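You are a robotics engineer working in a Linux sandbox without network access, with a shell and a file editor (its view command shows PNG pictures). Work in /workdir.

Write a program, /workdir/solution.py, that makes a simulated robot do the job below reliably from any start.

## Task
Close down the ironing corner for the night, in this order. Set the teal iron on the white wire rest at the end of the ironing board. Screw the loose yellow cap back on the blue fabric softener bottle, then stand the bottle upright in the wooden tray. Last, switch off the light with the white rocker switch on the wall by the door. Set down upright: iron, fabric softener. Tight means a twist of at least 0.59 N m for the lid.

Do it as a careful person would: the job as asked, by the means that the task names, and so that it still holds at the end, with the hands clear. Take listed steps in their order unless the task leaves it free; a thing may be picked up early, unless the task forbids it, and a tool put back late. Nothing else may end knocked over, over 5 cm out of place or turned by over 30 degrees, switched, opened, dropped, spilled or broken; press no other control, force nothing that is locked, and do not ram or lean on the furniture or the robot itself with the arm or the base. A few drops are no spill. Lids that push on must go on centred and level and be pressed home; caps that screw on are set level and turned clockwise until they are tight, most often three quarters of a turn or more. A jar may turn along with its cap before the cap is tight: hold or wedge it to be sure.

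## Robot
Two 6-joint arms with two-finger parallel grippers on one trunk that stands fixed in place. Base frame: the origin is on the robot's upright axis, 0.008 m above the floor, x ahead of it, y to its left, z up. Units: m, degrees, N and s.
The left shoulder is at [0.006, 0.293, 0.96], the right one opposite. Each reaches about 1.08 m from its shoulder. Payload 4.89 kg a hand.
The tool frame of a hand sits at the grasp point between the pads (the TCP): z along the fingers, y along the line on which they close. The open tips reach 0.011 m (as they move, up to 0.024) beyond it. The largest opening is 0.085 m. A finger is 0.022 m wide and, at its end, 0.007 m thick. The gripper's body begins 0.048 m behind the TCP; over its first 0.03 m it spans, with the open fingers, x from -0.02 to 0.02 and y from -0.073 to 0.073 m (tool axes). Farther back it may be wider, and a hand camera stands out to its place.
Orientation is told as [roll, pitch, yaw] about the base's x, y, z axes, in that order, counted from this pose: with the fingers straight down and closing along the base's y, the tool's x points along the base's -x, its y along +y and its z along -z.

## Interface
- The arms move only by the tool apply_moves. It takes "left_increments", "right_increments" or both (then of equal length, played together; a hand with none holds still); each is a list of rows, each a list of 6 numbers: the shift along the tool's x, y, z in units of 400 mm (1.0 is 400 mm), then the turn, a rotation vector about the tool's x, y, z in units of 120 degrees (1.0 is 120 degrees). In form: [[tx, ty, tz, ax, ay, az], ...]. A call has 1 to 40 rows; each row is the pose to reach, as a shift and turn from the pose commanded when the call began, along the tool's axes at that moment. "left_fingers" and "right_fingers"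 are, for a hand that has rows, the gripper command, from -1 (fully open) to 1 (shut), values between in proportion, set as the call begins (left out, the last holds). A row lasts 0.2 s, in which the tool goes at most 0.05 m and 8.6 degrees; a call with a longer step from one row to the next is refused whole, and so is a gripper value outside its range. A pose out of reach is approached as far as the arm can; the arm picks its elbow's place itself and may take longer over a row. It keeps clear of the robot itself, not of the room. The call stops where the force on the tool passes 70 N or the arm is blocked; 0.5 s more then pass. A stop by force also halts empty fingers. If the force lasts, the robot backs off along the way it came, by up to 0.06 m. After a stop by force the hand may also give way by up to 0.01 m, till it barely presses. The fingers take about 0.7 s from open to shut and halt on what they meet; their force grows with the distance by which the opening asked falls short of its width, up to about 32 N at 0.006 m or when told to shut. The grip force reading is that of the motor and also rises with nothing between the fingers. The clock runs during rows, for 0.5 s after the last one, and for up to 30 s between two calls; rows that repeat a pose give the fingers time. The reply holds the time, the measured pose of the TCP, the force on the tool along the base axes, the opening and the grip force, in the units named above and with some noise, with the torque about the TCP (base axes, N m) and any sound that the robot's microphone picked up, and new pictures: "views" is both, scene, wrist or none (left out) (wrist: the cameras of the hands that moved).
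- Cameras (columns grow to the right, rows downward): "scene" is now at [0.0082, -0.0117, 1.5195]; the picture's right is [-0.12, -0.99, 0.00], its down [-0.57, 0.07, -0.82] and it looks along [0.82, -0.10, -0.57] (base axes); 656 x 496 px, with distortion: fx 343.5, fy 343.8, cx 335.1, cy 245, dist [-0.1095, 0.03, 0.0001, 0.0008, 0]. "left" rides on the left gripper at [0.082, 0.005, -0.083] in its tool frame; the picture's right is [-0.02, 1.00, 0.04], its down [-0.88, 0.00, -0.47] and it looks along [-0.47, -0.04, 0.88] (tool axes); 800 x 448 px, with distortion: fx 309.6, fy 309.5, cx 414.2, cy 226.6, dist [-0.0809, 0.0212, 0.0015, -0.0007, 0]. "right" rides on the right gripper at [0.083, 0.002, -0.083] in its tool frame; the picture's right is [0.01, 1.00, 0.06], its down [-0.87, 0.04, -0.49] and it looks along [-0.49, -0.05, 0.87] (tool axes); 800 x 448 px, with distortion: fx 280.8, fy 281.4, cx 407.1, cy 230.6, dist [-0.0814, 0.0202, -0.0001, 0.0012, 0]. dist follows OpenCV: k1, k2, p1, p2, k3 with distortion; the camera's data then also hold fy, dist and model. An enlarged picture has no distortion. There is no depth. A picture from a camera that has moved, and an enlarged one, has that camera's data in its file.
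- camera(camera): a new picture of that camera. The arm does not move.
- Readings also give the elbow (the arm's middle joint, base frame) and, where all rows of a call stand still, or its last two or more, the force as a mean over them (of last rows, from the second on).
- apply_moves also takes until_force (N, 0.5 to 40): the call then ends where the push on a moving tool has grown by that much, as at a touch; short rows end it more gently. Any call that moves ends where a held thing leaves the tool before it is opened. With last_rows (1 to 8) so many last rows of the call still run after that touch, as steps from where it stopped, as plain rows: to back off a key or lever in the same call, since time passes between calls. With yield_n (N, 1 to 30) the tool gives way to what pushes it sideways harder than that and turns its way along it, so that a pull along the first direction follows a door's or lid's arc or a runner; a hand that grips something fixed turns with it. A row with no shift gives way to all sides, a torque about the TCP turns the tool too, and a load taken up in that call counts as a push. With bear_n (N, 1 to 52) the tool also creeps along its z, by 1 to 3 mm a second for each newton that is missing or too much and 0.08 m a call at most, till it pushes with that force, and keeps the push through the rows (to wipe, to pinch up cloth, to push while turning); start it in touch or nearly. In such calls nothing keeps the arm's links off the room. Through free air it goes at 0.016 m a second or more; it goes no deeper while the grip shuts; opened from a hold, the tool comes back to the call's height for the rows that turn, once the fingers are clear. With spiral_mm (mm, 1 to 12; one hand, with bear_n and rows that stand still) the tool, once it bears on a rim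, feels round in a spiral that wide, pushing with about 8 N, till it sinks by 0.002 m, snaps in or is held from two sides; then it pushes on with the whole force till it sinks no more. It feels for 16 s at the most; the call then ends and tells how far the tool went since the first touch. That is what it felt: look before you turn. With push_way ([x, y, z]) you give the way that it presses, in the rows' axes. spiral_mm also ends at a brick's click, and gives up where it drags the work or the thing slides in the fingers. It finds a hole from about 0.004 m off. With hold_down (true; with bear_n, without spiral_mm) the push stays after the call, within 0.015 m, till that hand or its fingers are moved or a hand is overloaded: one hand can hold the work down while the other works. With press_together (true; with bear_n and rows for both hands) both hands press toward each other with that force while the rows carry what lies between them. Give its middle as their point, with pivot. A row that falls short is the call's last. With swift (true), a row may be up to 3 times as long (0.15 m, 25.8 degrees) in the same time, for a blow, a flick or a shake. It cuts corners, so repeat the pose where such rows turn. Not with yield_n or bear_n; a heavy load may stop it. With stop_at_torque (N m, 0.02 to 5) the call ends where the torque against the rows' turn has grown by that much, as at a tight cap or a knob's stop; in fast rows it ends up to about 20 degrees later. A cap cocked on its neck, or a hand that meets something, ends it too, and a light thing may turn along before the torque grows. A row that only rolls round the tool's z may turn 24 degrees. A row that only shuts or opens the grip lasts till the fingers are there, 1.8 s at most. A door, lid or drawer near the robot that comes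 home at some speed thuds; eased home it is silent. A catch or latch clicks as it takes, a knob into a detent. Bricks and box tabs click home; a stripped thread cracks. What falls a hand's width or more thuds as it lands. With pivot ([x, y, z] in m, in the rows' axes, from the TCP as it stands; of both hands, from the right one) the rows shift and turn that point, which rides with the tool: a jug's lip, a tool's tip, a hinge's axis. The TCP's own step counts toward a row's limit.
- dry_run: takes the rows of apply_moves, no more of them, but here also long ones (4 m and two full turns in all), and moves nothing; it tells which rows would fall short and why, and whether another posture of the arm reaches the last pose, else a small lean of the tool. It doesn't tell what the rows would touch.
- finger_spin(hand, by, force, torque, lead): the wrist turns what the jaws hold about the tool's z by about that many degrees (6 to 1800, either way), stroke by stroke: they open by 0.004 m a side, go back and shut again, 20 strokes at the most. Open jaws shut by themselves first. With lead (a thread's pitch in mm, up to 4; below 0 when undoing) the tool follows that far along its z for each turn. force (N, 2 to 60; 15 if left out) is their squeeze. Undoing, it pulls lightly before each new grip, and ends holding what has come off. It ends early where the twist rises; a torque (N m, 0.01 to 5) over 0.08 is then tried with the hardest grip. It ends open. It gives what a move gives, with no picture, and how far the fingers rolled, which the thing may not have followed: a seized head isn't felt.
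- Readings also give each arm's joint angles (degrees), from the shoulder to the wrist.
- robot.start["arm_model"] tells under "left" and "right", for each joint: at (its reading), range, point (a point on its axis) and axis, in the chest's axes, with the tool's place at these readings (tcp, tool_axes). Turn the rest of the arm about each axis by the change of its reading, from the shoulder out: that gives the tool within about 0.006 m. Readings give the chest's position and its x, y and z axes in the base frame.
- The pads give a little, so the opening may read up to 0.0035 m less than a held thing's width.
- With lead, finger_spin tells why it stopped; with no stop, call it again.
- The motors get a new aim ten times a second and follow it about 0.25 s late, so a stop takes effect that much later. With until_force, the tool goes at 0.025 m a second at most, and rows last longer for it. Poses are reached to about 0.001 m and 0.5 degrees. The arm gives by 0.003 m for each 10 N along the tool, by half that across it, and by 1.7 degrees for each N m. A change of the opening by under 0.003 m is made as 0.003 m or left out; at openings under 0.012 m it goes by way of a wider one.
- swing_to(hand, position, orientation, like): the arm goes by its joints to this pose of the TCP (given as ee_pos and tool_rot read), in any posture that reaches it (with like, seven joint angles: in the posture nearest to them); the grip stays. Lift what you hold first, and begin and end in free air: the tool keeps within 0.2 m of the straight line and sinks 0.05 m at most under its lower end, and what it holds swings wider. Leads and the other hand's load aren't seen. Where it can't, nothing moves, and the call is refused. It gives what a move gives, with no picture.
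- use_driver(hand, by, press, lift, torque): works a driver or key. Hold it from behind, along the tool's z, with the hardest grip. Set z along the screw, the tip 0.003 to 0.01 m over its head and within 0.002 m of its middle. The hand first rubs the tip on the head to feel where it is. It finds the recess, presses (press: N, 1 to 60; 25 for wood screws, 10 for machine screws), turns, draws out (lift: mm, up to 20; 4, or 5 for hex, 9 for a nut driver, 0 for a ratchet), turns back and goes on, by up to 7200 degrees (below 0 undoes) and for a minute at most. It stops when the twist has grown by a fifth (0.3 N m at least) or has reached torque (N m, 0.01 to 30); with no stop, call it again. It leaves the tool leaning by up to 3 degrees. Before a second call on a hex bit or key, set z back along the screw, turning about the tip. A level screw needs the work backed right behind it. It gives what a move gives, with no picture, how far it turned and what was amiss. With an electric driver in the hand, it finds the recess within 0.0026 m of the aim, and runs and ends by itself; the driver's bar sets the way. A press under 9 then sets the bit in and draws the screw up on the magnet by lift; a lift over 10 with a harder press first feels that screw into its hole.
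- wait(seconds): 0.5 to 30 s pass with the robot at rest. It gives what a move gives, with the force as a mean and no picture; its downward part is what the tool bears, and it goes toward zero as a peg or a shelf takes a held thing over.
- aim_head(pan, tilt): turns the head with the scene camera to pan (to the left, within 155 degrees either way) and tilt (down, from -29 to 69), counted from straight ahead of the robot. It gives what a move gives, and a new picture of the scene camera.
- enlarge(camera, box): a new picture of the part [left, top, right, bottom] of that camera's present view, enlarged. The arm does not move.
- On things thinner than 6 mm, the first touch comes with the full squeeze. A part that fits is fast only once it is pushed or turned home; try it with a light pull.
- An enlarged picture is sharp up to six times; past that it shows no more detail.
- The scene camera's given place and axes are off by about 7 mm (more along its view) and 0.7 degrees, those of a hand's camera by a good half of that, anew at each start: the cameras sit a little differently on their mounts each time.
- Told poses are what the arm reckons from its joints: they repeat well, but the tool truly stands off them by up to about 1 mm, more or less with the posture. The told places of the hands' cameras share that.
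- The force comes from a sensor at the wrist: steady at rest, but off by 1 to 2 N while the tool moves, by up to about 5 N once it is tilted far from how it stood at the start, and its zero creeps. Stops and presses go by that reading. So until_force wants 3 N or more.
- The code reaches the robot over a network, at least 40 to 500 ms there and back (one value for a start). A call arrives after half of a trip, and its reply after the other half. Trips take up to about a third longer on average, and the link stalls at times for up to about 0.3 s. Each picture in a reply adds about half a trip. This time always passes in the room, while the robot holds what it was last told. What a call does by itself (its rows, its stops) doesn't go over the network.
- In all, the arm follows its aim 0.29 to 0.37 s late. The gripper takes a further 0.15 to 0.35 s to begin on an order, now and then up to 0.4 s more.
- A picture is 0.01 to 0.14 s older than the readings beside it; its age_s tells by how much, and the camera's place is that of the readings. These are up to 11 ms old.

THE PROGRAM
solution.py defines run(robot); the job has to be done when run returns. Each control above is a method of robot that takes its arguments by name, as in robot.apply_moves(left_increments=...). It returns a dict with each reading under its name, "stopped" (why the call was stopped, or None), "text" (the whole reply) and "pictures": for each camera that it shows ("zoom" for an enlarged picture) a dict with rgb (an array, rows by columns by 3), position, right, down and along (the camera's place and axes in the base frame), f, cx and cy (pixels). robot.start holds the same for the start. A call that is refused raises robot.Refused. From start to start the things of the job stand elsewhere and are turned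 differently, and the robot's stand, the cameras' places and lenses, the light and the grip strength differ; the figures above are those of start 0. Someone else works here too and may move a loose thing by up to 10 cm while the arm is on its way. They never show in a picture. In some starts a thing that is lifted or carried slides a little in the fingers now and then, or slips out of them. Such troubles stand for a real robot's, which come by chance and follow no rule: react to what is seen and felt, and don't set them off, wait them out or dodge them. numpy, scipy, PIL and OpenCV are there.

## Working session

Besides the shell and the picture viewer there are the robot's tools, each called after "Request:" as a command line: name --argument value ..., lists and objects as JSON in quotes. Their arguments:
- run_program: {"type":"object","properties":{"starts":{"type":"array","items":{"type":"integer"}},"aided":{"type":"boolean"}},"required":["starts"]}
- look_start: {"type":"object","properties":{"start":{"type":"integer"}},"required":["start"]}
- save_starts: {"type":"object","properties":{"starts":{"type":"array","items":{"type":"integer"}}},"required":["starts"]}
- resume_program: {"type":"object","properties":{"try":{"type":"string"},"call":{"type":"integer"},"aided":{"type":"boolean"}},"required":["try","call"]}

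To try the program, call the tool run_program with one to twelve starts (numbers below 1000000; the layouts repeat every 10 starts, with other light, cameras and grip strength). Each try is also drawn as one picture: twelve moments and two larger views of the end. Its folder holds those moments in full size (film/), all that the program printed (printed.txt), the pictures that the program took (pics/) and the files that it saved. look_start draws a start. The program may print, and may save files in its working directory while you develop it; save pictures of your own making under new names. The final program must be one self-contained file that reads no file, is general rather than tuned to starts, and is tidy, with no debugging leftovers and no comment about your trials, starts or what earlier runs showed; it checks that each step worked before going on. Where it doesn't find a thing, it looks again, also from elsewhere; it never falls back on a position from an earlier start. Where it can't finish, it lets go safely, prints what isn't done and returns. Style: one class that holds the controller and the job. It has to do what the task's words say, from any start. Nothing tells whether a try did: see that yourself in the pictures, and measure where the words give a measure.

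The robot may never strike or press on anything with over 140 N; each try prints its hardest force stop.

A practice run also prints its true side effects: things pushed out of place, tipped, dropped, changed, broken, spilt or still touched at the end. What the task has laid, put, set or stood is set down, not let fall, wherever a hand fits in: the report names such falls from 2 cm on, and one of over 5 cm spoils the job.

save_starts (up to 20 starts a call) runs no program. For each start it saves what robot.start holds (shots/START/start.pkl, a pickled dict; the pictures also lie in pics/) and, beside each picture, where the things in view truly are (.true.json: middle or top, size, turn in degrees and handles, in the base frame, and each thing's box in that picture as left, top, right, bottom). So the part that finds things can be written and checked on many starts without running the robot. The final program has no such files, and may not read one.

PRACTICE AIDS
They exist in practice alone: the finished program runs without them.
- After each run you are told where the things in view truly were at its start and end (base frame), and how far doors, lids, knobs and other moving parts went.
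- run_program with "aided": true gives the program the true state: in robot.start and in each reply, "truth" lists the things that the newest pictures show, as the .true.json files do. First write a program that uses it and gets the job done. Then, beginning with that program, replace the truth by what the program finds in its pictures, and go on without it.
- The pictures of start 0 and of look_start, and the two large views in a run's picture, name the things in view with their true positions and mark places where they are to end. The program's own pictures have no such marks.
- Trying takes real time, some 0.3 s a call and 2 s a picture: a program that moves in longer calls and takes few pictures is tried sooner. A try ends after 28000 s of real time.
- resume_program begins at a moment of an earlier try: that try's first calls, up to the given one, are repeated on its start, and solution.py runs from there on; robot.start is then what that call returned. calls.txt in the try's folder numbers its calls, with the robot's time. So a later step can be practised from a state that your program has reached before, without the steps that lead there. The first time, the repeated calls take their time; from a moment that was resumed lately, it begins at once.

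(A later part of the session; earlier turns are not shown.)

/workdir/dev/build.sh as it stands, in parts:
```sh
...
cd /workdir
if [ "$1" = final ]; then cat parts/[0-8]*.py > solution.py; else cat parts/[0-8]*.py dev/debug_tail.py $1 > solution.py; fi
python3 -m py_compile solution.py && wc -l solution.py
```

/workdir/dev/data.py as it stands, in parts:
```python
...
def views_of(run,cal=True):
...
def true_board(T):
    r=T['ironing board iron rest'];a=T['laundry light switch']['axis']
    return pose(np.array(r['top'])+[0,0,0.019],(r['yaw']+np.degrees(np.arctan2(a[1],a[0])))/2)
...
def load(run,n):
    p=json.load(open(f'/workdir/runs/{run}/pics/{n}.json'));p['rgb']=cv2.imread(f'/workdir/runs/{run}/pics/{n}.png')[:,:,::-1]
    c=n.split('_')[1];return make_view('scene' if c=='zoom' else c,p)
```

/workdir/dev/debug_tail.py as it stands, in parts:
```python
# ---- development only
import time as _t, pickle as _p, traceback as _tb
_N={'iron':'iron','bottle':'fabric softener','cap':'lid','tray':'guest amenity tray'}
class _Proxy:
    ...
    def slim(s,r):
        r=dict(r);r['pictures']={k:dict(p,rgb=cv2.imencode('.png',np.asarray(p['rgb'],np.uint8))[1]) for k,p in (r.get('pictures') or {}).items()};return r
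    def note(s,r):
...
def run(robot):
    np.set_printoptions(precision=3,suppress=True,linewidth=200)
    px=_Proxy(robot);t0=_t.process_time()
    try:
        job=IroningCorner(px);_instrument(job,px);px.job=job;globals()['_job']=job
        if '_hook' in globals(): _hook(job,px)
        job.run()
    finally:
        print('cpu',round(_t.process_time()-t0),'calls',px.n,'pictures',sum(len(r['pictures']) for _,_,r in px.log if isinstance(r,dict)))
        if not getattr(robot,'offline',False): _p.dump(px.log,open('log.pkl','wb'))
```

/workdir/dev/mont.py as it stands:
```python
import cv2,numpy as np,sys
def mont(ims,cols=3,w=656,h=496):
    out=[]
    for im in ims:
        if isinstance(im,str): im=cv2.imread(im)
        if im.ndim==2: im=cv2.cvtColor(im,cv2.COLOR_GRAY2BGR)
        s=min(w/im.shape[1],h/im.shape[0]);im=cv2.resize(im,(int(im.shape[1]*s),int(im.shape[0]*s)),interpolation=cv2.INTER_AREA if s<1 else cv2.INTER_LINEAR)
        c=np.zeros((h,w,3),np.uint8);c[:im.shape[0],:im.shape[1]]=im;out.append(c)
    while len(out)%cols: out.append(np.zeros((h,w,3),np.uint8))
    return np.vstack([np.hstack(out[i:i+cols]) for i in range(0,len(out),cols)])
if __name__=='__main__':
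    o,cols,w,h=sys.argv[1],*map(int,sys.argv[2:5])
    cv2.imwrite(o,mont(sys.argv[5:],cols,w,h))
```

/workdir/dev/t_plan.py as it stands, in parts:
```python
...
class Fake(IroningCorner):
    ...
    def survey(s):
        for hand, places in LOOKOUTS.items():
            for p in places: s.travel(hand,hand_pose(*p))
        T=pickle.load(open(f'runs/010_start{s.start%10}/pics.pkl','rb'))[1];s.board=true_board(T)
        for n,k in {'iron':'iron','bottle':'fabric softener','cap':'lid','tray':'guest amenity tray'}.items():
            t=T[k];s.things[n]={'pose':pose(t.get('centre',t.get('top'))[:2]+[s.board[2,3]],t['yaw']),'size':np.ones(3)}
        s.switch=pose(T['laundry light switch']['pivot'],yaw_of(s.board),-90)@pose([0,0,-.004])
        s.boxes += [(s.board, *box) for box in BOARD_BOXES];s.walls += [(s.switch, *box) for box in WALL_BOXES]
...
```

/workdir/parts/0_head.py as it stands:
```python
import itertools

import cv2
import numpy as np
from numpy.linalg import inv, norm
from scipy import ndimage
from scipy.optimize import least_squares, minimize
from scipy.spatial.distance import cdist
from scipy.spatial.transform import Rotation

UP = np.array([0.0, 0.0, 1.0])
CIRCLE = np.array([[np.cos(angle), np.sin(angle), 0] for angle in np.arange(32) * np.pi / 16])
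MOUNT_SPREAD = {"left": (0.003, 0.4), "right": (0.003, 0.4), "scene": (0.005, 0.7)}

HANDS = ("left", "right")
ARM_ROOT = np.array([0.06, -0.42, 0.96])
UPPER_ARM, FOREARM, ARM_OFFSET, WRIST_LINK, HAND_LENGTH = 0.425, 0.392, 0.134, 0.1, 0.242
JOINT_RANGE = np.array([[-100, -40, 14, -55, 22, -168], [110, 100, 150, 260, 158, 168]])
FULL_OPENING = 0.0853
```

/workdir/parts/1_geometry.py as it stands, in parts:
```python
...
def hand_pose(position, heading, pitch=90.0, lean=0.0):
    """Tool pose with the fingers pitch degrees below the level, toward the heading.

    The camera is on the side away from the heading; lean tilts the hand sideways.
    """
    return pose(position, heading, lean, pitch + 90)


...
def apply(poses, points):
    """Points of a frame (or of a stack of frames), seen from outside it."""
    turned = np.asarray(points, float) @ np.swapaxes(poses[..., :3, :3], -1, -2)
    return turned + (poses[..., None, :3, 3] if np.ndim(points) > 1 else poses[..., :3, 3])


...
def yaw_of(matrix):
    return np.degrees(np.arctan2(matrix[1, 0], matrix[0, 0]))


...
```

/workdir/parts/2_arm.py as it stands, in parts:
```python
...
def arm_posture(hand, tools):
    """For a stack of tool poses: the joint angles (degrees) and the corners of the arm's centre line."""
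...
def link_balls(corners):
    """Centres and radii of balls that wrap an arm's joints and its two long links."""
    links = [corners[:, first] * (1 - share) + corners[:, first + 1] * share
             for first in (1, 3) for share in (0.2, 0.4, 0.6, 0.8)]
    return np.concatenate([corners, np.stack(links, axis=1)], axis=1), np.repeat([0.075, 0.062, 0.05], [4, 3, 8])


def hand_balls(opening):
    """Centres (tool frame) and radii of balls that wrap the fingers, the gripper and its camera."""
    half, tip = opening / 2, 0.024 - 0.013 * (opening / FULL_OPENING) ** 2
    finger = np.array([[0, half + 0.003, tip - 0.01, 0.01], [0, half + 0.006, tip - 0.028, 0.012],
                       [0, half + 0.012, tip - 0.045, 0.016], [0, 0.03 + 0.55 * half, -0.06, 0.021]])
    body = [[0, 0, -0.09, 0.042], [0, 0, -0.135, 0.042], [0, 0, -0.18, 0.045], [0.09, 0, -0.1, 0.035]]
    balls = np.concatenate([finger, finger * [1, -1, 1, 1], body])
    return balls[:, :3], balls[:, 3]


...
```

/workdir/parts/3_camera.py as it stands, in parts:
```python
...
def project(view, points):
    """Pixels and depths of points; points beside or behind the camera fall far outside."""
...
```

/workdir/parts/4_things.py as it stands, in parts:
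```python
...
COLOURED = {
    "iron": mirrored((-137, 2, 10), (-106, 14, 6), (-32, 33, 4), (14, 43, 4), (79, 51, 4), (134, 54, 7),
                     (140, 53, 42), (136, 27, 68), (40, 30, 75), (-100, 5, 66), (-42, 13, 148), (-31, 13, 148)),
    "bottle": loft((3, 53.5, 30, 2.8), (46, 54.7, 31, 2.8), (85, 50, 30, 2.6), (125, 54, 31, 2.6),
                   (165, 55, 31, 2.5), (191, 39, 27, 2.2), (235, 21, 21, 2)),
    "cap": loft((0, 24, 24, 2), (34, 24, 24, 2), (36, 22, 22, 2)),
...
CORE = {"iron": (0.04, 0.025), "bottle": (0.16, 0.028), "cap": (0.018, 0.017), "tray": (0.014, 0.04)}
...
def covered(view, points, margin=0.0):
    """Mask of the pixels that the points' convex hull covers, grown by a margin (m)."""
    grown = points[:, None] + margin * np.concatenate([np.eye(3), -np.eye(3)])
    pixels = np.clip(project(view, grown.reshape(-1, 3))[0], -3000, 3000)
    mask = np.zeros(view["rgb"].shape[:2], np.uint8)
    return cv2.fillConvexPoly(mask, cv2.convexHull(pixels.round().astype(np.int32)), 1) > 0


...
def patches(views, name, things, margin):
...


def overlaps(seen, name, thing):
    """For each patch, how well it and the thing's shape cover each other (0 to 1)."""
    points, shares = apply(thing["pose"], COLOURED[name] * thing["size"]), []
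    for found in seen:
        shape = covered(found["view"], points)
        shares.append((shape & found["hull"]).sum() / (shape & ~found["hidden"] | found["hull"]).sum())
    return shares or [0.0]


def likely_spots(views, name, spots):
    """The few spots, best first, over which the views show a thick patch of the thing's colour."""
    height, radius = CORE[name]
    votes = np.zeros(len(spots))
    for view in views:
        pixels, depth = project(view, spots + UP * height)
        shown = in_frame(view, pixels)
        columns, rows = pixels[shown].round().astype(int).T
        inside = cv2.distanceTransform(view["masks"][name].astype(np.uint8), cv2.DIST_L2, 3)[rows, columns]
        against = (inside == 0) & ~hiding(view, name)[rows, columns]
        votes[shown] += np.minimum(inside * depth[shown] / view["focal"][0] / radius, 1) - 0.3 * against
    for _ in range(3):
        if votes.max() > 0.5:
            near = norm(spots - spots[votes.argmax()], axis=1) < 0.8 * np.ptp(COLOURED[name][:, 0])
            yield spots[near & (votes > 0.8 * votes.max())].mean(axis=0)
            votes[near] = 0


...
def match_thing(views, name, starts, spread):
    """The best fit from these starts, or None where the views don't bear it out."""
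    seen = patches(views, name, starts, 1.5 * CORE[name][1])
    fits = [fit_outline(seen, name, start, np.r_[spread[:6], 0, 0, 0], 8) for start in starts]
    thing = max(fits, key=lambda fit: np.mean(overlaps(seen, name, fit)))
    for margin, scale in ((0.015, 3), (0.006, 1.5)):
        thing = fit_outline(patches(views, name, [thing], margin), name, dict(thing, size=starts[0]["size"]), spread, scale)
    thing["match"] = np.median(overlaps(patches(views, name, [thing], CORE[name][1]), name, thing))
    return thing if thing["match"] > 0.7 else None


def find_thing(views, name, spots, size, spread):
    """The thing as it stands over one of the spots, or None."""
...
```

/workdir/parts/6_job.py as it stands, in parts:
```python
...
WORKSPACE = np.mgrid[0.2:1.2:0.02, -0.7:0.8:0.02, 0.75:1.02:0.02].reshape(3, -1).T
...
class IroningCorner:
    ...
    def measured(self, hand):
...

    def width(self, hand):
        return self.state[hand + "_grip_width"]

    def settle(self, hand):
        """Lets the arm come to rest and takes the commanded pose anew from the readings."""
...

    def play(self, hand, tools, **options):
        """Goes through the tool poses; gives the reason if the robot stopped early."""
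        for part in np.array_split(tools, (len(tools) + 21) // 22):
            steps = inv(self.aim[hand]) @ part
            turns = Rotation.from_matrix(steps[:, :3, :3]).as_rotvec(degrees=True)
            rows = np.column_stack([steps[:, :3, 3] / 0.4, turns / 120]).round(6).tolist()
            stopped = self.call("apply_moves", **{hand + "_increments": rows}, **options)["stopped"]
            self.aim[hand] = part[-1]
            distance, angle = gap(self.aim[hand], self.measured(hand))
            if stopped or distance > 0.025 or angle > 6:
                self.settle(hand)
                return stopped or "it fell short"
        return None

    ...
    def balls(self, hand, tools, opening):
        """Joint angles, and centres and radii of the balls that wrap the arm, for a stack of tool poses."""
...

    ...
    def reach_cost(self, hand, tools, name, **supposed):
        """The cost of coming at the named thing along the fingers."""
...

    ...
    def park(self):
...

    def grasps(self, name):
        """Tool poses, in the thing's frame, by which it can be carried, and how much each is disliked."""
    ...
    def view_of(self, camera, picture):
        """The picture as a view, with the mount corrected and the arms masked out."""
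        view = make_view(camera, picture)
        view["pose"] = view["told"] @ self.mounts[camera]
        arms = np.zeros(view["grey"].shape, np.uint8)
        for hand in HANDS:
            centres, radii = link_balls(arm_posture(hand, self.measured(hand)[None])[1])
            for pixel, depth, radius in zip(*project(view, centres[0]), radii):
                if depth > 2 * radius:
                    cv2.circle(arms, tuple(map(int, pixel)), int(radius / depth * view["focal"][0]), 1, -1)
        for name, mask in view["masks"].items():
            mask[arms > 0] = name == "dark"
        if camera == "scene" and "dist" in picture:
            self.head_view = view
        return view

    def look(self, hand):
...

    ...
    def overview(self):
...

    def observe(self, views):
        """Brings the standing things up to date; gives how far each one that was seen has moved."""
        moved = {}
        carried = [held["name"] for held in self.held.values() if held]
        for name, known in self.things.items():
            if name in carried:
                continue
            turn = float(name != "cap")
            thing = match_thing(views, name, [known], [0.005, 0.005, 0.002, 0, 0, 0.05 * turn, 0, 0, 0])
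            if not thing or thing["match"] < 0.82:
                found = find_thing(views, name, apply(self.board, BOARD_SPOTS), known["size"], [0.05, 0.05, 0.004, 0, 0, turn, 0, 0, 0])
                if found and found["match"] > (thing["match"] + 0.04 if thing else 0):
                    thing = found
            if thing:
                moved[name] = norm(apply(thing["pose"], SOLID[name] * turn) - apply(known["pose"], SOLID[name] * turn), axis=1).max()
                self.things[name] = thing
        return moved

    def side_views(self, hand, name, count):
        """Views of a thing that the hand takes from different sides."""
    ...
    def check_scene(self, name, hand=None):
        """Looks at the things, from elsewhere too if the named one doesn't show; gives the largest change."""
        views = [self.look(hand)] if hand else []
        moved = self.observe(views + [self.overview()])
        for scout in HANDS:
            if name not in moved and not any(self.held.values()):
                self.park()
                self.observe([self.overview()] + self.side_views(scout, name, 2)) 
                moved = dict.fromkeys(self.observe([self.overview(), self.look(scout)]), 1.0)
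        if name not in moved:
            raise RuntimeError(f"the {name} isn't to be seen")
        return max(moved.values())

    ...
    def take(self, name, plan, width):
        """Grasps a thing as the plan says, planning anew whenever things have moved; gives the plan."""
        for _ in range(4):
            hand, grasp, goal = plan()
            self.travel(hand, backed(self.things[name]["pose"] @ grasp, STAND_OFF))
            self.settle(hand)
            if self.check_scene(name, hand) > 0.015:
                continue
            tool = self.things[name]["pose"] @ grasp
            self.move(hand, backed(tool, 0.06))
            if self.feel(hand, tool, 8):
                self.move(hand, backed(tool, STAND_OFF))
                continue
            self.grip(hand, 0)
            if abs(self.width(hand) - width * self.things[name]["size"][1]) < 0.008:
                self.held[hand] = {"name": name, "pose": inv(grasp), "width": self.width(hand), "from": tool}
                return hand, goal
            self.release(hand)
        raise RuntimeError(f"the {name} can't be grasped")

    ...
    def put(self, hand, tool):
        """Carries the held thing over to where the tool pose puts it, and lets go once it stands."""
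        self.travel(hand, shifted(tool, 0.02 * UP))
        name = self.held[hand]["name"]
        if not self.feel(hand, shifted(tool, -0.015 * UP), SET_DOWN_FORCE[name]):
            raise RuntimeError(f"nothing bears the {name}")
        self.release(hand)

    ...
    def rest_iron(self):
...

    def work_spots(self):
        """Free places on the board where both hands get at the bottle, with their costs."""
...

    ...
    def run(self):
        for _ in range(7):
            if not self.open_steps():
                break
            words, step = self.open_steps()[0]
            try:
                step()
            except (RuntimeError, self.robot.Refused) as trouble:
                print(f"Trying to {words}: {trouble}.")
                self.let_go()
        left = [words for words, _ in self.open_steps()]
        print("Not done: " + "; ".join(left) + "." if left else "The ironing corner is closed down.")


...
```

View /workdir/v/b.png

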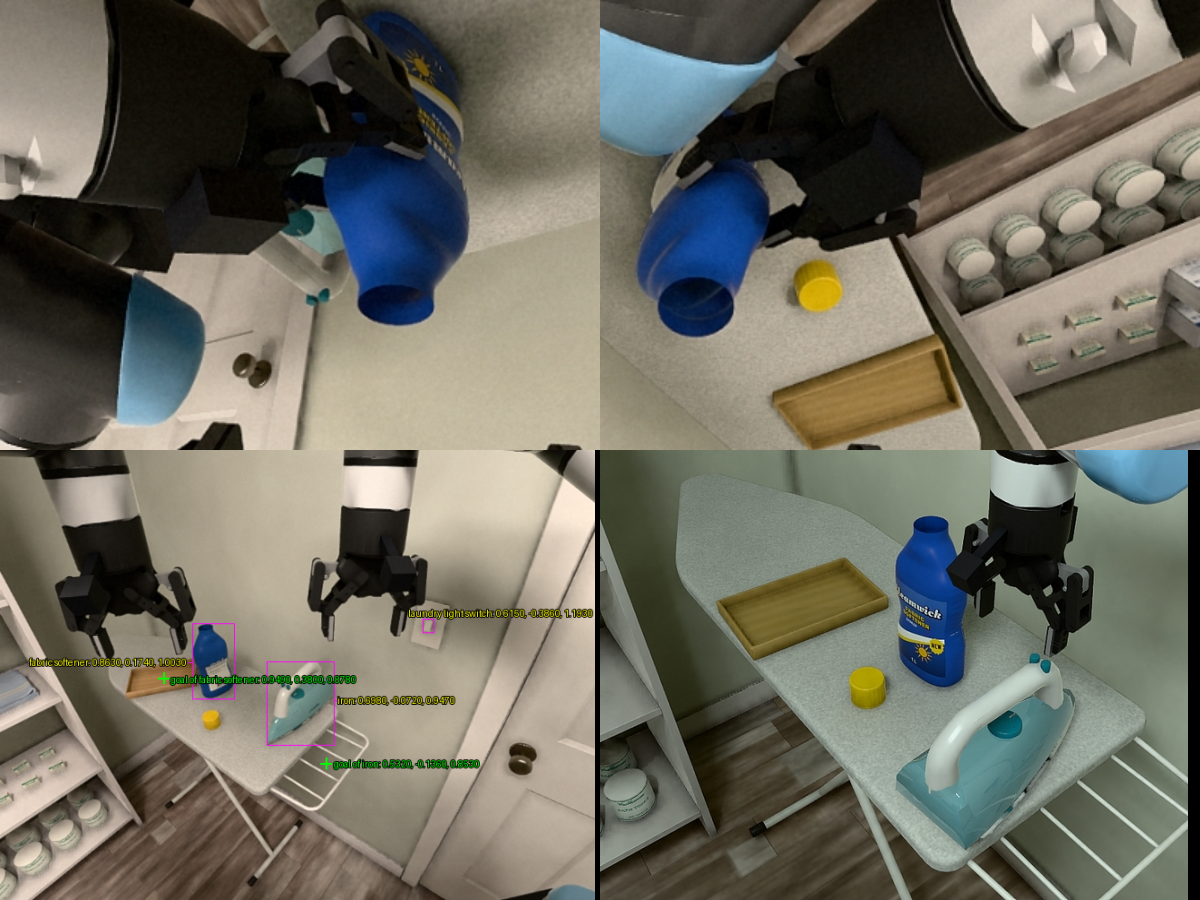

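```bash
cd /workdir && cat > /tmp/a.py <<'E'
exec(open('dev/data.py').read())
print(load('013_start3','159_right')['told'])
t=hand_pose([0.491,-0.0186,1.042],-37,30);print(t)
ims=[]
for n in ('171_left','175_left','182_zoom'):
    v=load('013_start3',n);im=v['rgb'][:,:,::-1].copy()
    c,r=hand_balls(0.06);c=np.r_[c,[[-0.09,0,-0.1]]];r=np.r_[r,0.035]
    px,d=project(v,apply(t,c))
    for i,(p,dd,rr) in enumerate(zip(px,d,r)):
        cv2.circle(im,tuple(p.astype(int)),int(rr/dd*v['focal'][0]),(0,0,255) if i==len(r)-1 else (0,255,255) if i==len(r)-2 else (0,255,0),1)
    ims.append(im)
ims.append(cv2.imread('runs/013_start3/pics/160_zoom.png'))
cv2.imwrite('v/b.png',mont(ims,2,700,420))
E
python3 /tmp/a.py
```

```text
[[ 0.64  0.11  0.76  0.36]
 [ 0.76  0.02 -0.65  0.09]
 [-0.09  0.99 -0.07  1.05]
 [ 0.    0.    0.    1.  ]]
[[-0.4   0.6   0.69  0.49]
 [ 0.3   0.8  -0.52 -0.02]
 [-0.87  0.   -0.5   1.04]
 [ 0.    0.    0.    1.  ]]
```

View /workdir/v/b.png

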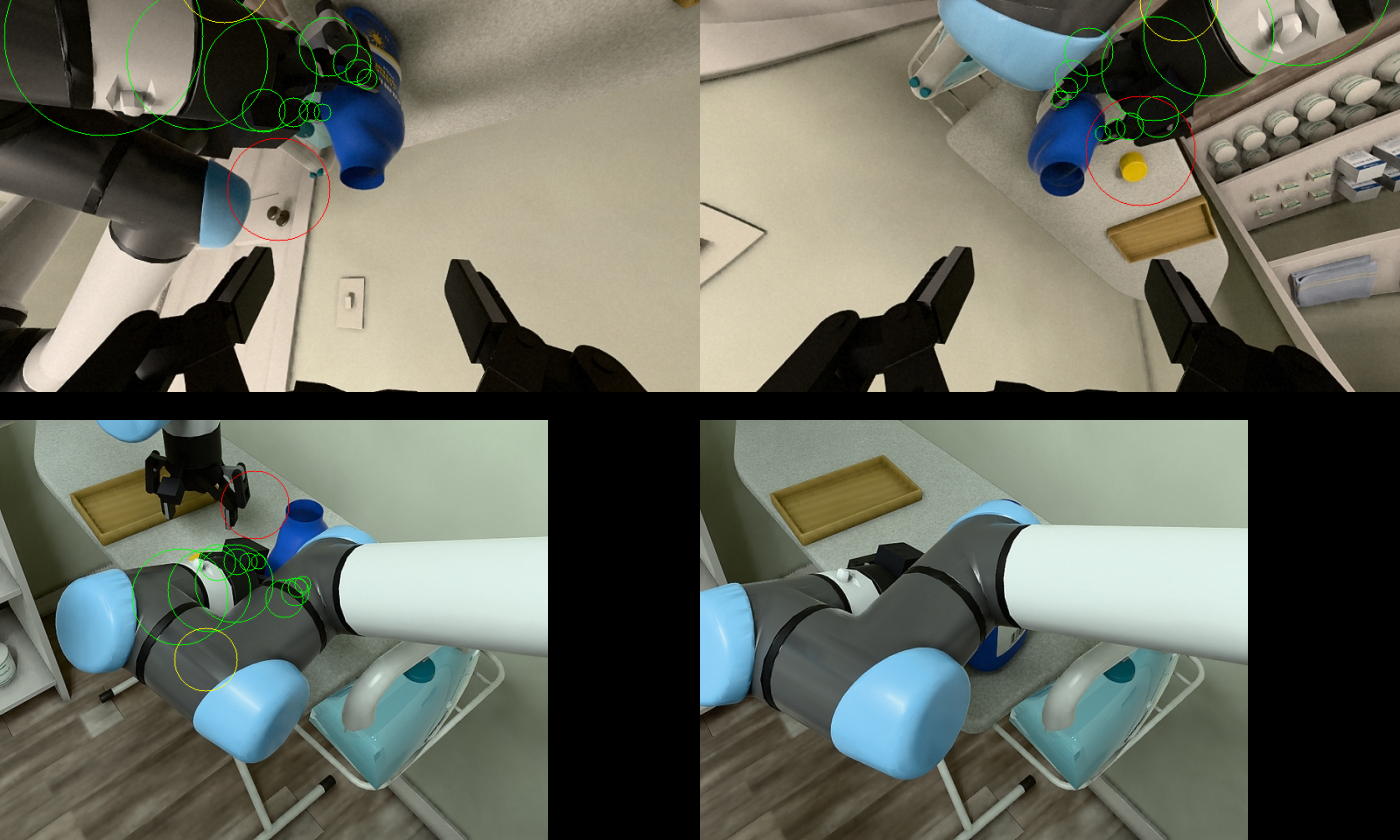

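```bash
cd /workdir && python3 - <<'E'
import re
def sub(f,a,b,n=1):
    s=open(f).read();assert s.count(a)>=1,(f,a);open(f,'w').write(s.replace(a,b))
sub('parts/0_head.py','[110, 100, 150, 260, 158, 168]','[110, 100, 150, 260, 141, 168]')
sub('parts/2_arm.py','''    body = [[0, 0, -0.09, 0.042], [0, 0, -0.135, 0.042], [0, 0, -0.18, 0.045], [0.09, 0, -0.1, 0.035]]
''','''    body = [[-0.045, 0, -0.095, 0.028], [0.09, 0, -0.1, 0.035],
            [0, 0, -0.09, 0.042], [0, 0, -0.135, 0.042], [0, 0, -0.18, 0.045]]
''')
f='parts/4_things.py'
s=open(f).read();i=s.index('def overlaps');j=s.index('def likely_spots')
s=s[:i]+'''def agreement(seen, name, thing):
    """How well the patches and the thing's shape cover each other (0 to 1); a glimpse counts little."""
    points, shares, weights = apply(thing["pose"], COLOURED[name] * thing["size"]), [0.0], [0.01]
    for found in seen:
        shape, hull = covered(found["view"], points), found["hull"]
        shares.append((shape & hull).sum() / (shape & ~found["hidden"] | hull).sum())
        weights.append((hull.sum() / max(hull.sum(), shape.sum())) ** 2)
    return np.average(shares, weights=weights)


'''+s[j:]
s=s.replace('np.mean(overlaps(seen, name, fit))','agreement(seen, name, fit)').replace('np.median(overlaps(patches(views, name, [thing], CORE[name][1]), name, thing))','agreement(patches(views, name, [thing], CORE[name][1]), name, thing)')
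open(f,'w').write(s)
f='parts/6_job.py'
sub(f,'''            if stopped or distance > 0.025 or angle > 6:
                self.settle(hand)
                return stopped or "it fell short"
        return None''','''            if stopped or distance > 0.012 or angle > 6:
                self.settle(hand)
                if stopped or "bear_n" in options:
                    return stopped
                raise RuntimeError(f"the {hand} arm fell short")
        return None''')
sub(f,'''            centres, radii = link_balls(arm_posture(hand, self.measured(hand)[None])[1])
            for pixel, depth, radius in zip(*project(view, centres[0]), radii):
                if depth > 2 * radius:''','''            _, centres, radii = self.balls(hand, self.measured(hand)[None], self.width(hand))
            for pixel, depth, radius in zip(*project(view, centres[0]), radii):
                if depth > 2 * radius > 0.08:''')
sub(f,'def observe(self, views):','def observe(self, views, focus=None):')
sub(f,'[known], [0.005, 0.005, 0.002, 0, 0, 0.05 * turn, 0, 0, 0])','[known], [0.005, 0.005, 0, 0, 0, 0.05 * turn, 0, 0, 0])')
sub(f,'''                self.things[name] = thing
        return moved''','''                if name == focus or moved[name] > 0.012:
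                    self.things[name] = thing
        return moved''')
sub(f,'moved = self.observe(views + [self.overview()])','moved = self.observe(views + [self.overview()], hand and name)')
sub(f,'''                self.observe([self.overview()] + self.side_views(scout, name, 2)) 
                moved = dict.fromkeys(self.observe([self.overview(), self.look(scout)]), 1.0)''','''                moved = dict.fromkeys(self.observe([self.overview()] + self.side_views(scout, name, 2), name), 1.0)''')
sub(f,'''                self.held[hand] = {"name": name, "pose": inv(grasp), "width": self.width(hand), "from": tool}
''','''                self.held[hand] = {"name": name, "pose": inv(grasp), "width": self.width(hand), "from": self.aim[hand]}
                self.look(hand)
''')
sub(f,'''        name = self.held[hand]["name"]
        if not self.feel''','''        name = self.held[hand]["name"]
        self.observe([self.look(hand), self.overview()])
        if not self.feel''')
sub(f,'for _ in range(7):','for _ in range(8):')
f='dev/debug_tail.py'
s=open(f).read()
s=s.replace("import time as _t,","import builtins as _b\n_out=[]\ndef _print(*a): _out.append(' '.join(map(str,a)))\ndef print(*a): _print(*a);_b.print(*a)\nimport time as _t,")
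head,rest=s.split("_N={",1)
rest=re.sub(r"(?<![_.\w])print\(","_print(",rest)
s=head+"_N={"+rest
s=s.replace("dict(p,rgb=cv2.imencode('.png',np.asarray(p['rgb'],np.uint8))[1])","dict(p,rgb=None)")
s=s.replace("_print('cpu'","print('cpu'")
s=s.replace("        if not getattr(robot,'offline',False): _p.dump(px.log,open('log.pkl','wb'))","""        if getattr(robot,'offline',False): _b.print('\\n'.join(_out))
        else:
            _p.dump(px.log,open('log.pkl','wb'));open('debug.txt','w').write('\\n'.join(_out)+'\\n')
            _p.dump({k:getattr(job,k,None) for k in ('mounts','board','switch','things')},open('job.pkl','wb'))""")
open(f,'w').write(s)
E
ls dev; cat dev/t_plan.py
```

```text
ba2.py
ba_test.py
base0.py
build.sh
carve.pkl
data.py
debug_tail.py
edges.pkl
mont.py
mounts.pkl
pairs0.pkl
pairs1.pkl
pairs10.pkl
pairs11.pkl
pairs2.pkl
pairs3.pkl
pairs4.pkl
pairs5.pkl
pairs6.pkl
pairs7.pkl
pairs8.pkl
pairs9.pkl
pre.py
probe_dry.py
t_cal.py
t_cal2.py
t_carve.py
t_col.py
t_find.py
t_mask.py
t_plan.py
t_rest.py
t_shape.py
t_shape2.py
util.py
# planning only, with a kinematic stand-in for the robot and true poses
exec(open('dev/data.py').read())
class Fake(IroningCorner):
    def __init__(s,start):
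        class R: pass
        r=R();r.start=pickle.load(open(f'shots/{start}/start.pkl','rb'));r.Refused=KeyError
        super().__init__(r);s.w={h:FULL_OPENING for h in HANDS};s.rows=0;s.calls=0;s.worst=0;s.start=start
    def measured(s,h): return s.aim[h] if hasattr(s,'aim') else super().measured(h)
    def width(s,h): return s.w[h]
    def call(s,c,**k): return {'stopped':'torque asked','fingers rolled':250}
    def play(s,h,tools,**o):
        al=np.concatenate([s.aim[h][None],tools]);g=np.array([gap(a,b) for a,b in zip(al,al[1:])]).max(0)
        assert g[0]<.05 and g[1]<8.6,g
        q=arm_posture(h,al)[0];assert abs(np.diff(q,axis=0)).max()<30
        s.rows+=len(tools);s.calls+=1;s.aim[h]=tools[-1]
    def grip(s,h,o): s.w[h]=o or s.expect
    def feel(s,h,goal,force):
        s.aim[h]=goal if force in(8,12) else shifted(goal,0.015*UP if force!=4 else .005*UP);return force!=8
    def take(s,name,plan,width):
        s.expect=width;t0=time.time();r=super().take(name,plan,width);s.expect=0;B=inv(s.board)
        print('  ',name,r[0],Rotation.from_matrix((B@s.aim[r[0]])[:3,:3]).as_euler('ZXY',degrees=True).round(),'from',(B@s.things[name]['pose'])[:2,3],None if r[1] is None else ((B@r[1])[:3,3],round(yaw_of(B@r[1]))),f'{time.time()-t0:.1f}s');return r
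    def route(s,h,goal):
        t0=time.time();c=super().route(h,goal)
        tools=np.concatenate([leg(h,*p,.02) for p in zip([s.aim[h]]+c,c)]);k=s.cost(h,tools)
        if k.max()>2.5 or len(c)>3 or time.time()-t0>.5: print('      route',h,bool(s.held[h]),len(c),k[[0,-1]],k.max().round(1),f'{time.time()-t0:.1f}s')
        return c
    def check_scene(s,*a): return 0
    def check_load(s,*a): return 0
    def look(s,h): return None
    def overview(s): s.lit=getattr(s,'lit',1000)/10;return {'rgb':np.array([s.lit])}
    def survey(s):
        for hand, places in LOOKOUTS.items():
            for p in places: s.travel(hand,hand_pose(*p))
        T=pickle.load(open(f'runs/010_start{s.start%10}/pics.pkl','rb'))[1];s.board=true_board(T)
        for n,k in {'iron':'iron','bottle':'fabric softener','cap':'lid','tray':'guest amenity tray'}.items():
            t=T[k];s.things[n]={'pose':pose(t.get('centre',t.get('top'))[:2]+[s.board[2,3]],t['yaw']),'size':np.ones(3)}
        s.switch=pose(T['laundry light switch']['pivot'],yaw_of(s.board),-90)@pose([0,0,-.004])
        s.boxes += [(s.board, *box) for box in BOARD_BOXES];s.walls += [(s.switch, *box) for box in WALL_BOXES]
match_thing=lambda v,n,st,sp:st[0]
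if __name__=='__main__':
  for st in map(int,sys.argv[1:]):
    print(st);t0=time.time();f=Fake(st);f.run();print('rows',f.rows,'calls',f.calls,round(time.time()-t0))
```

```bash
cd /workdir && sed -i 's/    def check_load(s,\*a): return 0/    def check_load(s,*a): return 0\n    def observe(s,*a): return {}/' dev/t_plan.py && python3 dev/t_plan.py 0 1 2 3 4 5 6 7 8 9 2>&1 | grep -v "route" | cut -c1-150; cat dev/t_find.py
```

```text
0
Traceback (most recent call last):
  File "/workdir/dev/t_plan.py", line 43, in <module>
    print(st);t0=time.time();f=Fake(st);f.run();print('rows',f.rows,'calls',f.calls,round(time.time()-t0))
                               ~~~~^^^^
  File "/workdir/dev/t_plan.py", line 7, in __init__
    super().__init__(r);s.w={h:FULL_OPENING for h in HANDS};s.rows=0;s.calls=0;s.worst=0;s.start=start
    ~~~~~~~~~~~~~~~~^^^
  File "<string>", line 538, in __init__
  File "<string>", line 736, in view_of
  File "/workdir/dev/t_plan.py", line 9, in width
    def width(s,h): return s.w[h]
                           ^^^
AttributeError: 'Fake' object has no attribute 'w'
exec(open('dev/data.py').read())
N={'iron':'iron','bottle':'fabric softener','cap':'lid','tray':'guest amenity tray'}
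spots=np.mgrid[0.2:1.2:0.02,-0.7:0.8:0.02,0.75:1.0:0.02].reshape(3,-1).T
for s in range(12):
    V=views_of(f'010_start{s}')[:15];T=pickle.load(open(f'runs/010_start{s}/pics.pkl','rb'))[1];z=true_board(T)[2,3]
    for v in V: v['masks']=colour_masks(v)
    for k in N:
        t0=time.time()
        f=find_thing(V,k,spots,np.ones(3),[.03,.03,.03,0,0,0 if k=='cap' else .5]+([.08,.08,0] if k=='tray' else [.02]*3))
        if f is None: print(s,k,None);continue
        t=T.get(N[k]);
        if t is None: print(s,k,'no truth',f['pose'][2,3]-z,f['size']);continue
        c=np.array(t.get('centre',t.get('top')));c[2]=z
        dy=(yaw_of(f['pose'])-t.get('yaw',0)+90)%(360 if k=='iron' else 180)-90
        print(s,k,((f['pose'][:3,3]-c)*1000).round(1),round(dy,1) if k!='cap' else '',(f['size']*100).round(1),round(f['match'],2),round(time.time()-t0,1), (f['size'][:2]*[242,158]-np.array(t['size'][:2])*1000).round() if k=='tray' else '')
```

```bash
cd /workdir && sed -i 's/        super().__init__(r);s.w={h:FULL_OPENING for h in HANDS};/        s.w={h:FULL_OPENING for h in HANDS};super().__init__(r);/' dev/t_plan.py && python3 dev/t_plan.py 0 1 2 3 4 5 6 7 8 9 2>&1 | grep -v "route" | cut -c1-150
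cat > dev/t_find.py <<'E'
exec(open('dev/data.py').read())
N={'iron':'iron','bottle':'fabric softener','cap':'lid','tray':'guest amenity tray'}
for s in range(12):
    V=views_of(f'010_start{s}')[:15];T=pickle.load(open(f'runs/010_start{s}/pics.pkl','rb'))[1];z=true_board(T)[2,3];o=[]
    for k in N:
        f=find_thing(V,k,WORKSPACE,np.ones(3),[0.05, 0.05, 0.05, 0, 0, k != "cap", *((0, 0.1, 0.1) if k == "tray" else (0.03, 0, 0))])
        t=T.get(N[k])
        if f is None or t is None: o.append(f'{k} {f and f["match"]}');continue
        c=np.array(t.get('centre',t.get('top')));c[2]=z
        o.append(f"{k} {((f['pose'][:3,3]-c)*1000).round(1)} {f['match']:.2f}")
    print(s,' | '.join(o))
E
python3 dev/t_find.py
```

```text
0
   iron right [-86.   0. 165.] from [ 0.16 -0.07] (array([-0.01,  0.  , -0.02]), -90) 0.0s
   bottle left [-82.   0. 160.] from [ 0.45 -0.02] (array([0.15, 0.07, 0.  ]), 150) 1.4s
   bottle right [-30.   0. 110.] from [0.15 0.07] None 0.1s
   cap left [-60.   0. 180.] from [0.34 0.1 ] None 0.0s
   bottle left [-105.    0.  140.] from [0.15 0.07] (array([0.66, 0.06, 0.01]), -126) 0.3s
The ironing corner is closed down.
rows 689 calls 66 4
1
   iron left [-105.    0.  180.] from [0.11 0.04] (array([-0.01,  0.  , -0.02]), 90) 0.0s
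   bottle left [-85.   0. 160.] from [ 0.35 -0.09] (array([ 0.36, -0.03,  0.  ]), -165) 1.5s
   bottle right [ 15.   0. 120.] from [ 0.36 -0.03] None 0.1s
   cap left [-30.   0. 180.] from [0.34 0.1 ] None 0.0s
   bottle left [-75.   0. 160.] from [ 0.36 -0.03] (array([ 0.6 , -0.03,  0.01]), -137) 0.3s
The ironing corner is closed down.
rows 649 calls 65 4
2
   iron left [-105.    0.  180.] from [0.16 0.06] (array([-0.01,  0.  , -0.02]), -90) 0.0s
   bottle left [-33.   0. 160.] from [ 0.31 -0.05] (array([ 0.36, -0.03,  0.  ]), -150) 1.4s
   bottle right [ 30.   0. 110.] from [ 0.36 -0.03] None 0.2s
   cap left [-30.   0. 180.] from [0.34 0.1 ] None 0.0s
   bottle left [-120.    0.  160.] from [ 0.36 -0.03] (array([0.61, 0.04, 0.01]), -66) 0.3s
The ironing corner is closed down.
rows 672 calls 66 5
3
   iron right [-85.   0. 180.] from [0.13 0.03] (array([-0.01, -0.  , -0.02]), 90) 0.0s
   bottle right [-57.   0. 160.] from [ 0.33 -0.01] (array([0.18, 0.1 , 0.  ]), -120) 1.4s
   bottle right [ 60.   0. 120.] from [0.18 0.1 ] None 0.4s
   cap left [-60.   0. 180.] from [0.34 0.1 ] None 0.0s
   bottle left [-75.   0. 160.] from [0.18 0.1 ] (array([0.58, 0.07, 0.01]), -94) 0.3s
The ironing corner is closed down.
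rows 669 calls 67 5
4
   iron left [-16.   0. 180.] from [ 0.2  -0.11] (array([-0.01,  0.  , -0.02]), 90) 0.3s
   bottle left [ 17.   0. 160.] from [0.49 0.12] (array([0.18, 0.11, 0.  ]), -120) 1.4s
   bottle right [ 60.   0. 120.] from [0.18 0.11] None 0.4s
   cap left [-60.   0. 180.] from [0.34 0.1 ] None 0.0s
   bottle left [-30.   0. 140.] from [0.18 0.11] (array([ 0.53, -0.08,  0.01]), -172) 0.4s
The ironing corner is closed down.
rows 695 calls 64 6
5
   iron right [-79.   0. 180.] from [0.15 0.02] (array([-0.01, -0.  , -0.02]), -90) 0.0s
   bottle right [-35.   0. 160.] from [ 0.29 -0.15] (array([0.15, 0.1 , 0.  ]), -15) 1.5s
   bottle right [-15.   0. 110.] from [0.15 0.1 ] None 0.2s
   cap left [-60.   0. 180.] from [0.34 0.1 ] None 0.0s
   bottle left [-150.    0.  140.] from [0.15 0.1 ] (array([0.7 , 0.04, 0.01]), 116) 0.4s
The ironing corner is closed down.
rows 695 calls 67 5
6
   iron right [-76.   0. 180.] from [0.17 0.  ] (array([-0.01,  0.  , -0.02]), -90) 0.0s
   bottle right [-40.   0. 160.] from [ 0.32 -0.01] (array([0.15, 0.11, 0.  ]), -15) 1.5s
   bottle right [-15.   0. 110.] from [0.15 0.11] None 0.1s
   cap left [-45.   0. 180.] from [0.34 0.1 ] None 0.0s
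   bottle left [-90.   0. 160.] from [0.15 0.11] (array([0.54, 0.06, 0.01]), 30) 0.4s
The ironing corner is closed down.
rows 656 calls 65 4
7
   iron left [-92.  12. 180.] from [ 0.18 -0.01] (array([-0.01,  0.  , -0.02]), -90) 0.0s
   bottle left [-116.    0.  160.] from [ 0.29 -0.06] (array([0.22, 0.04, 0.  ]), 165) 1.5s
   bottle right [-15.   0. 120.] from [0.22 0.04] None 0.3s
   cap left [-90.   0. 180.] from [0.34 0.1 ] None 0.0s
   bottle left [-60.   0. 140.] from [0.22 0.04] (array([ 0.61, -0.06,  0.01]), 179) 0.3s
The ironing corner is closed down.
rows 644 calls 63 5
8
   iron left [-128.    0.  180.] from [ 0.16 -0.04] (array([-0.01,  0.  , -0.02]), 90) 0.0s
   bottle left [-13.   0. 160.] from [ 0.44 -0.04] (array([0.33, 0.  , 0.  ]), -150) 1.5s
   bottle right [ 30.   0. 110.] from [0.33 0.  ] None 0.3s
   cap left [-135.    0.  180.] from [0.34 0.1 ] None 0.3s
   bottle left [-30.   0. 140.] from [0.33 0.  ] (array([0.72, 0.06, 0.01]), 169) 0.4s
The ironing corner is closed down.
rows 658 calls 63 6
9
   iron right [-101.    0.  180.] from [ 0.19 -0.01] (array([-0.01,  0.  , -0.02]), -90) 0.0s
Trying to screw the cap on the bottle: no hand can bring the bottle to its place.
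Trying to screw the cap on the bottle: no hand can bring the bottle to its place.
Trying to screw the cap on the bottle: no hand can bring the bottle to its place.
Trying to screw the cap on the bottle: no hand can bring the bottle to its place.
Trying to screw the cap on the bottle: no hand can bring the bottle to its place.
Trying to screw the cap on the bottle: no hand can bring the bottle to its place.
Not done: screw the cap on the bottle; stand the bottle in the tray; switch off the light.
rows 268 calls 19 16
0 iron [1.1 0.  1.3] 0.92 | bottle [-0.6  1.   0.9] 0.96 | cap [0.5 0.3 1.8] 0.90 | tray [-4.9  0.3  2.9] 0.95
1 iron [-1.7 -1.6  0.7] 0.92 | bottle [ 0.1 -1.2 -0.5] 0.96 | cap [-0.2 -1.7  0.3] 0.91 | tray [-4.8 -2.5  0.9] 0.95
2 iron [-0.6 -1.   2.3] 0.94 | bottle [-2.1 -0.3  3.2] 0.96 | cap [-2.1 -1.9  4.5] 0.90 | tray [-4.2 -3.7  3.9] 0.96
3 iron [-0.6 -0.8  0.5] 0.94 | bottle [ 1.  -0.1 -1.3] 0.97 | cap [ 0.5  0.2 -0.2] 0.91 | tray [-1.6 -0.7 -0.5] 0.95
4 iron [ 4.1 -1.  -4.2] 0.92 | bottle [ 2.4  1.3 -1.6] 0.94 | cap [ 2.2  1.1 -1.3] 0.91 | tray [ 1.3  0.4 -2.2] 0.95
5 iron [-0.1 -1.9 -0.1] 0.91 | bottle [-0.8 -0.7 -0.9] 0.87 | cap [-0.8 -1.3 -0.2] 0.88 | tray [-0.6 -0.6 -2.2] 0.94
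6 iron [ 0.7  1.2 -0.4] 0.91 | bottle [-1.2  2.5 -0.3] 0.93 | cap [-0.7  2.7  0.8] 0.90 | tray [-2.5  2.  -1.8] 0.95
7 iron [ 1.8  0.3 -1.8] 0.92 | bottle [ 0.3 -0.2 -0.3] 0.93 | cap [0.1 0.3 0.6] 0.91 | tray [-0.8 -0.8  0. ] 0.95
8 iron [-0.1  1.6  1.5] 0.92 | bottle [-0.4  1.3  0.8] 0.96 | cap [-0.2  1.9  2.3] 0.90 | tray [-1.4  1.2 -0.3] 0.96
9 iron [-0.8 -0.8  0.8] 0.91 | bottle [-2.   0.9  1.5] 0.90 | cap [-0.5  0.9  1. ] 0.89 | tray [-1.4  0.1 -0.8] 0.96
10 iron [1.2 0.2 0.7] 0.90 | bottle [ 0.1  1.5 -0.5] 0.96 | cap [0.7 0.8 1.2] 0.88 | tray [-4.1  1.1  1.2] 0.95
11 iron [-1.8  0.1  1.6] 0.91 | bottle [-0.2  0.9  0.8] 0.96 | cap [-0.6  0.2  2.2] 0.90 | tray [-5.5 -0.3  2.2] 0.95
```

```bash
cd /workdir && cat > /tmp/a.py <<'E'
__name__='x'
exec(open('dev/t_plan.py').read())
f=Fake(9);f.survey();f.rest_iron();f.park();B=inv(f.board)
print({n:((B@t['pose'])[:2,3],round(yaw_of(B@t['pose']))) for n,t in f.things.items()}, (B@f.switch)[:3,3], apply(B,[ARM_ROOT,ARM_ROOT*[1,-1,1]]))
spots,c=f.work_spots()
for s,k in zip(spots,c): print((B@s)[:2,3],round(yaw_of(B@s)),k)
g,_=f.grasps('bottle')
for h in HANDS:
    k=f.reach_cost(h,f.things['bottle']['pose']@g,'bottle');print(h,k.reshape(-1,4).T.round())
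    k=f.reach_cost(h,spots[0]@g,'bottle');print(h,k.reshape(-1,4).T.round())
E
python3 /tmp/a.py
```

```text
   iron right [-101.    0.  180.] from [ 0.19 -0.01] (array([-0.01,  0.  , -0.02]), -90) 0.1s
{'iron': (array([-0.01,  0.  ]), -90), 'bottle': (array([ 0.32, -0.06]), -74), 'cap': (array([0.34, 0.1 ]), 0), 'tray': (array([ 0.58, -0.1 ]), 104)} [-0.04 -0.3   0.32] [[-0.48  0.01  0.08]
 [ 0.06  0.66  0.08]]
[0.18 0.07] 150 124.3273266482322
[0.18 0.04] 150 124.37847200224725
[0.22 0.  ] 150 124.42746582558773
[0.22 0.03] 150 124.55661040502969
[0.25 0.  ] 150 124.86227977415236
[0.25 0.  ] 0 125.02004754117456
[ 0.22 -0.04] 150 125.03178168251476
[0.15 0.04] 150 125.17370186011968
[0.18 0.07] -30 124.3273266482322
[0.18 0.04] -30 124.37847200224725
[0.22 0.  ] -30 124.42746582558773
[0.22 0.03] -30 124.55661040502969
[0.25 0.  ] -30 124.86227977415236
[0.25 0.  ] 180 125.02004754117456
[ 0.22 -0.04] -30 125.03178168251476
[0.15 0.04] -30 125.17370186011968
left [[  0.   0.   0.   0.   2. 109. 103. 106. 243. 348. 464. 509. 450. 329. 233. 105. 105. 105. 105.   0.   0.   0.   0.   0.]
 [  0.   0.   0.   0.   0.   2.   1. 105. 108. 231. 262. 275. 258. 226. 107. 105. 105. 105. 105.   0.   0.   0.   0.   0.]
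 [  0.   0.   0.   0.   0.   0. 105. 105. 105. 105. 105. 105. 105. 105. 105. 105. 105. 105. 105.   2.   0.   0.   0.   0.]
 [105. 105. 105. 105. 105. 105. 105. 105. 105. 105. 105. 105. 105. 105. 105. 105. 105. 105. 105. 105. 105. 105. 105. 105.]]
left [[105. 105.   0.   0.   0.   0.   0.   0.   0.   0.   0.   0.   1. 102. 103. 104. 143. 108. 105. 105. 106. 105. 105. 105.]
 [105.   1.   0.   0.   0.   0.   0.   0.   0.   0.   0.   0.   0.   0.   1.   1.   9.   6. 105. 105. 105. 105. 105. 105.]
 [  0.   0.   0.   0.   0.   0.   0.   0.   0.   0.   0.   0.   0.   0.   0.   0.   0.   0.   0.   0.   1. 103. 103.   1.]
 [  0.   0.   0.   0.   0.   0.   0.   0.   0.   0.   0.   0.   0.   0.   0.   0.   0.   0.   0.   0.   0. 102. 103.   1.]]
right [[ 218.    4.    0.    0.    0.    0.    4.  153.  377.  613. 1024. 1139. 1140.  921.  604.  342.  221.  105.  105.  105.  105.  106.  106.  106.]
 [   5.    2.    0.    0.    0.    0.    1.  118.  176.  277.  501.  582.  579.  488.  359.  255.  110.  105.  105.  105.  105.  105.  105.  105.]
 [   2.    0.    0.    0.    0.    0.    0.    1.    7.  221.  235.  243.  241.  230.  217.  108.  105.  105.  105.  105.  105.  105.  105.  105.]
 [ 105.  105.  105.  105.  105.  105.  105.  105.  105.  105.  105.  105.  105.  105.  105.  105.  105.  105.  105.  105.  105.  105.  105.  105.]]
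right [[105. 105. 105. 105. 106. 109. 222. 250. 257. 103. 102.   1.   0.   0.   0.   0.   0.   1. 119. 139. 176. 182. 251. 214.]
 [105. 105. 105. 105. 105. 107. 214. 135. 123.   1.   0.   0.   0.   0.   0.   0.   0.   0.   0.   2.   6.   7. 107. 105.]
 [105. 105. 105. 105. 105. 105.   6. 111.   4.   0.   0.   0.   0.   0.   0.   0.   0.   0.   0.   0.   0.   0.   1. 105.]
 [  1. 103. 103.   1.   0.   0.   0.   0.   0.   0.   0.   0.   0.   0.   0.   0.   0.   0.   0.   0.   0.   0.   0.   0.]]
```

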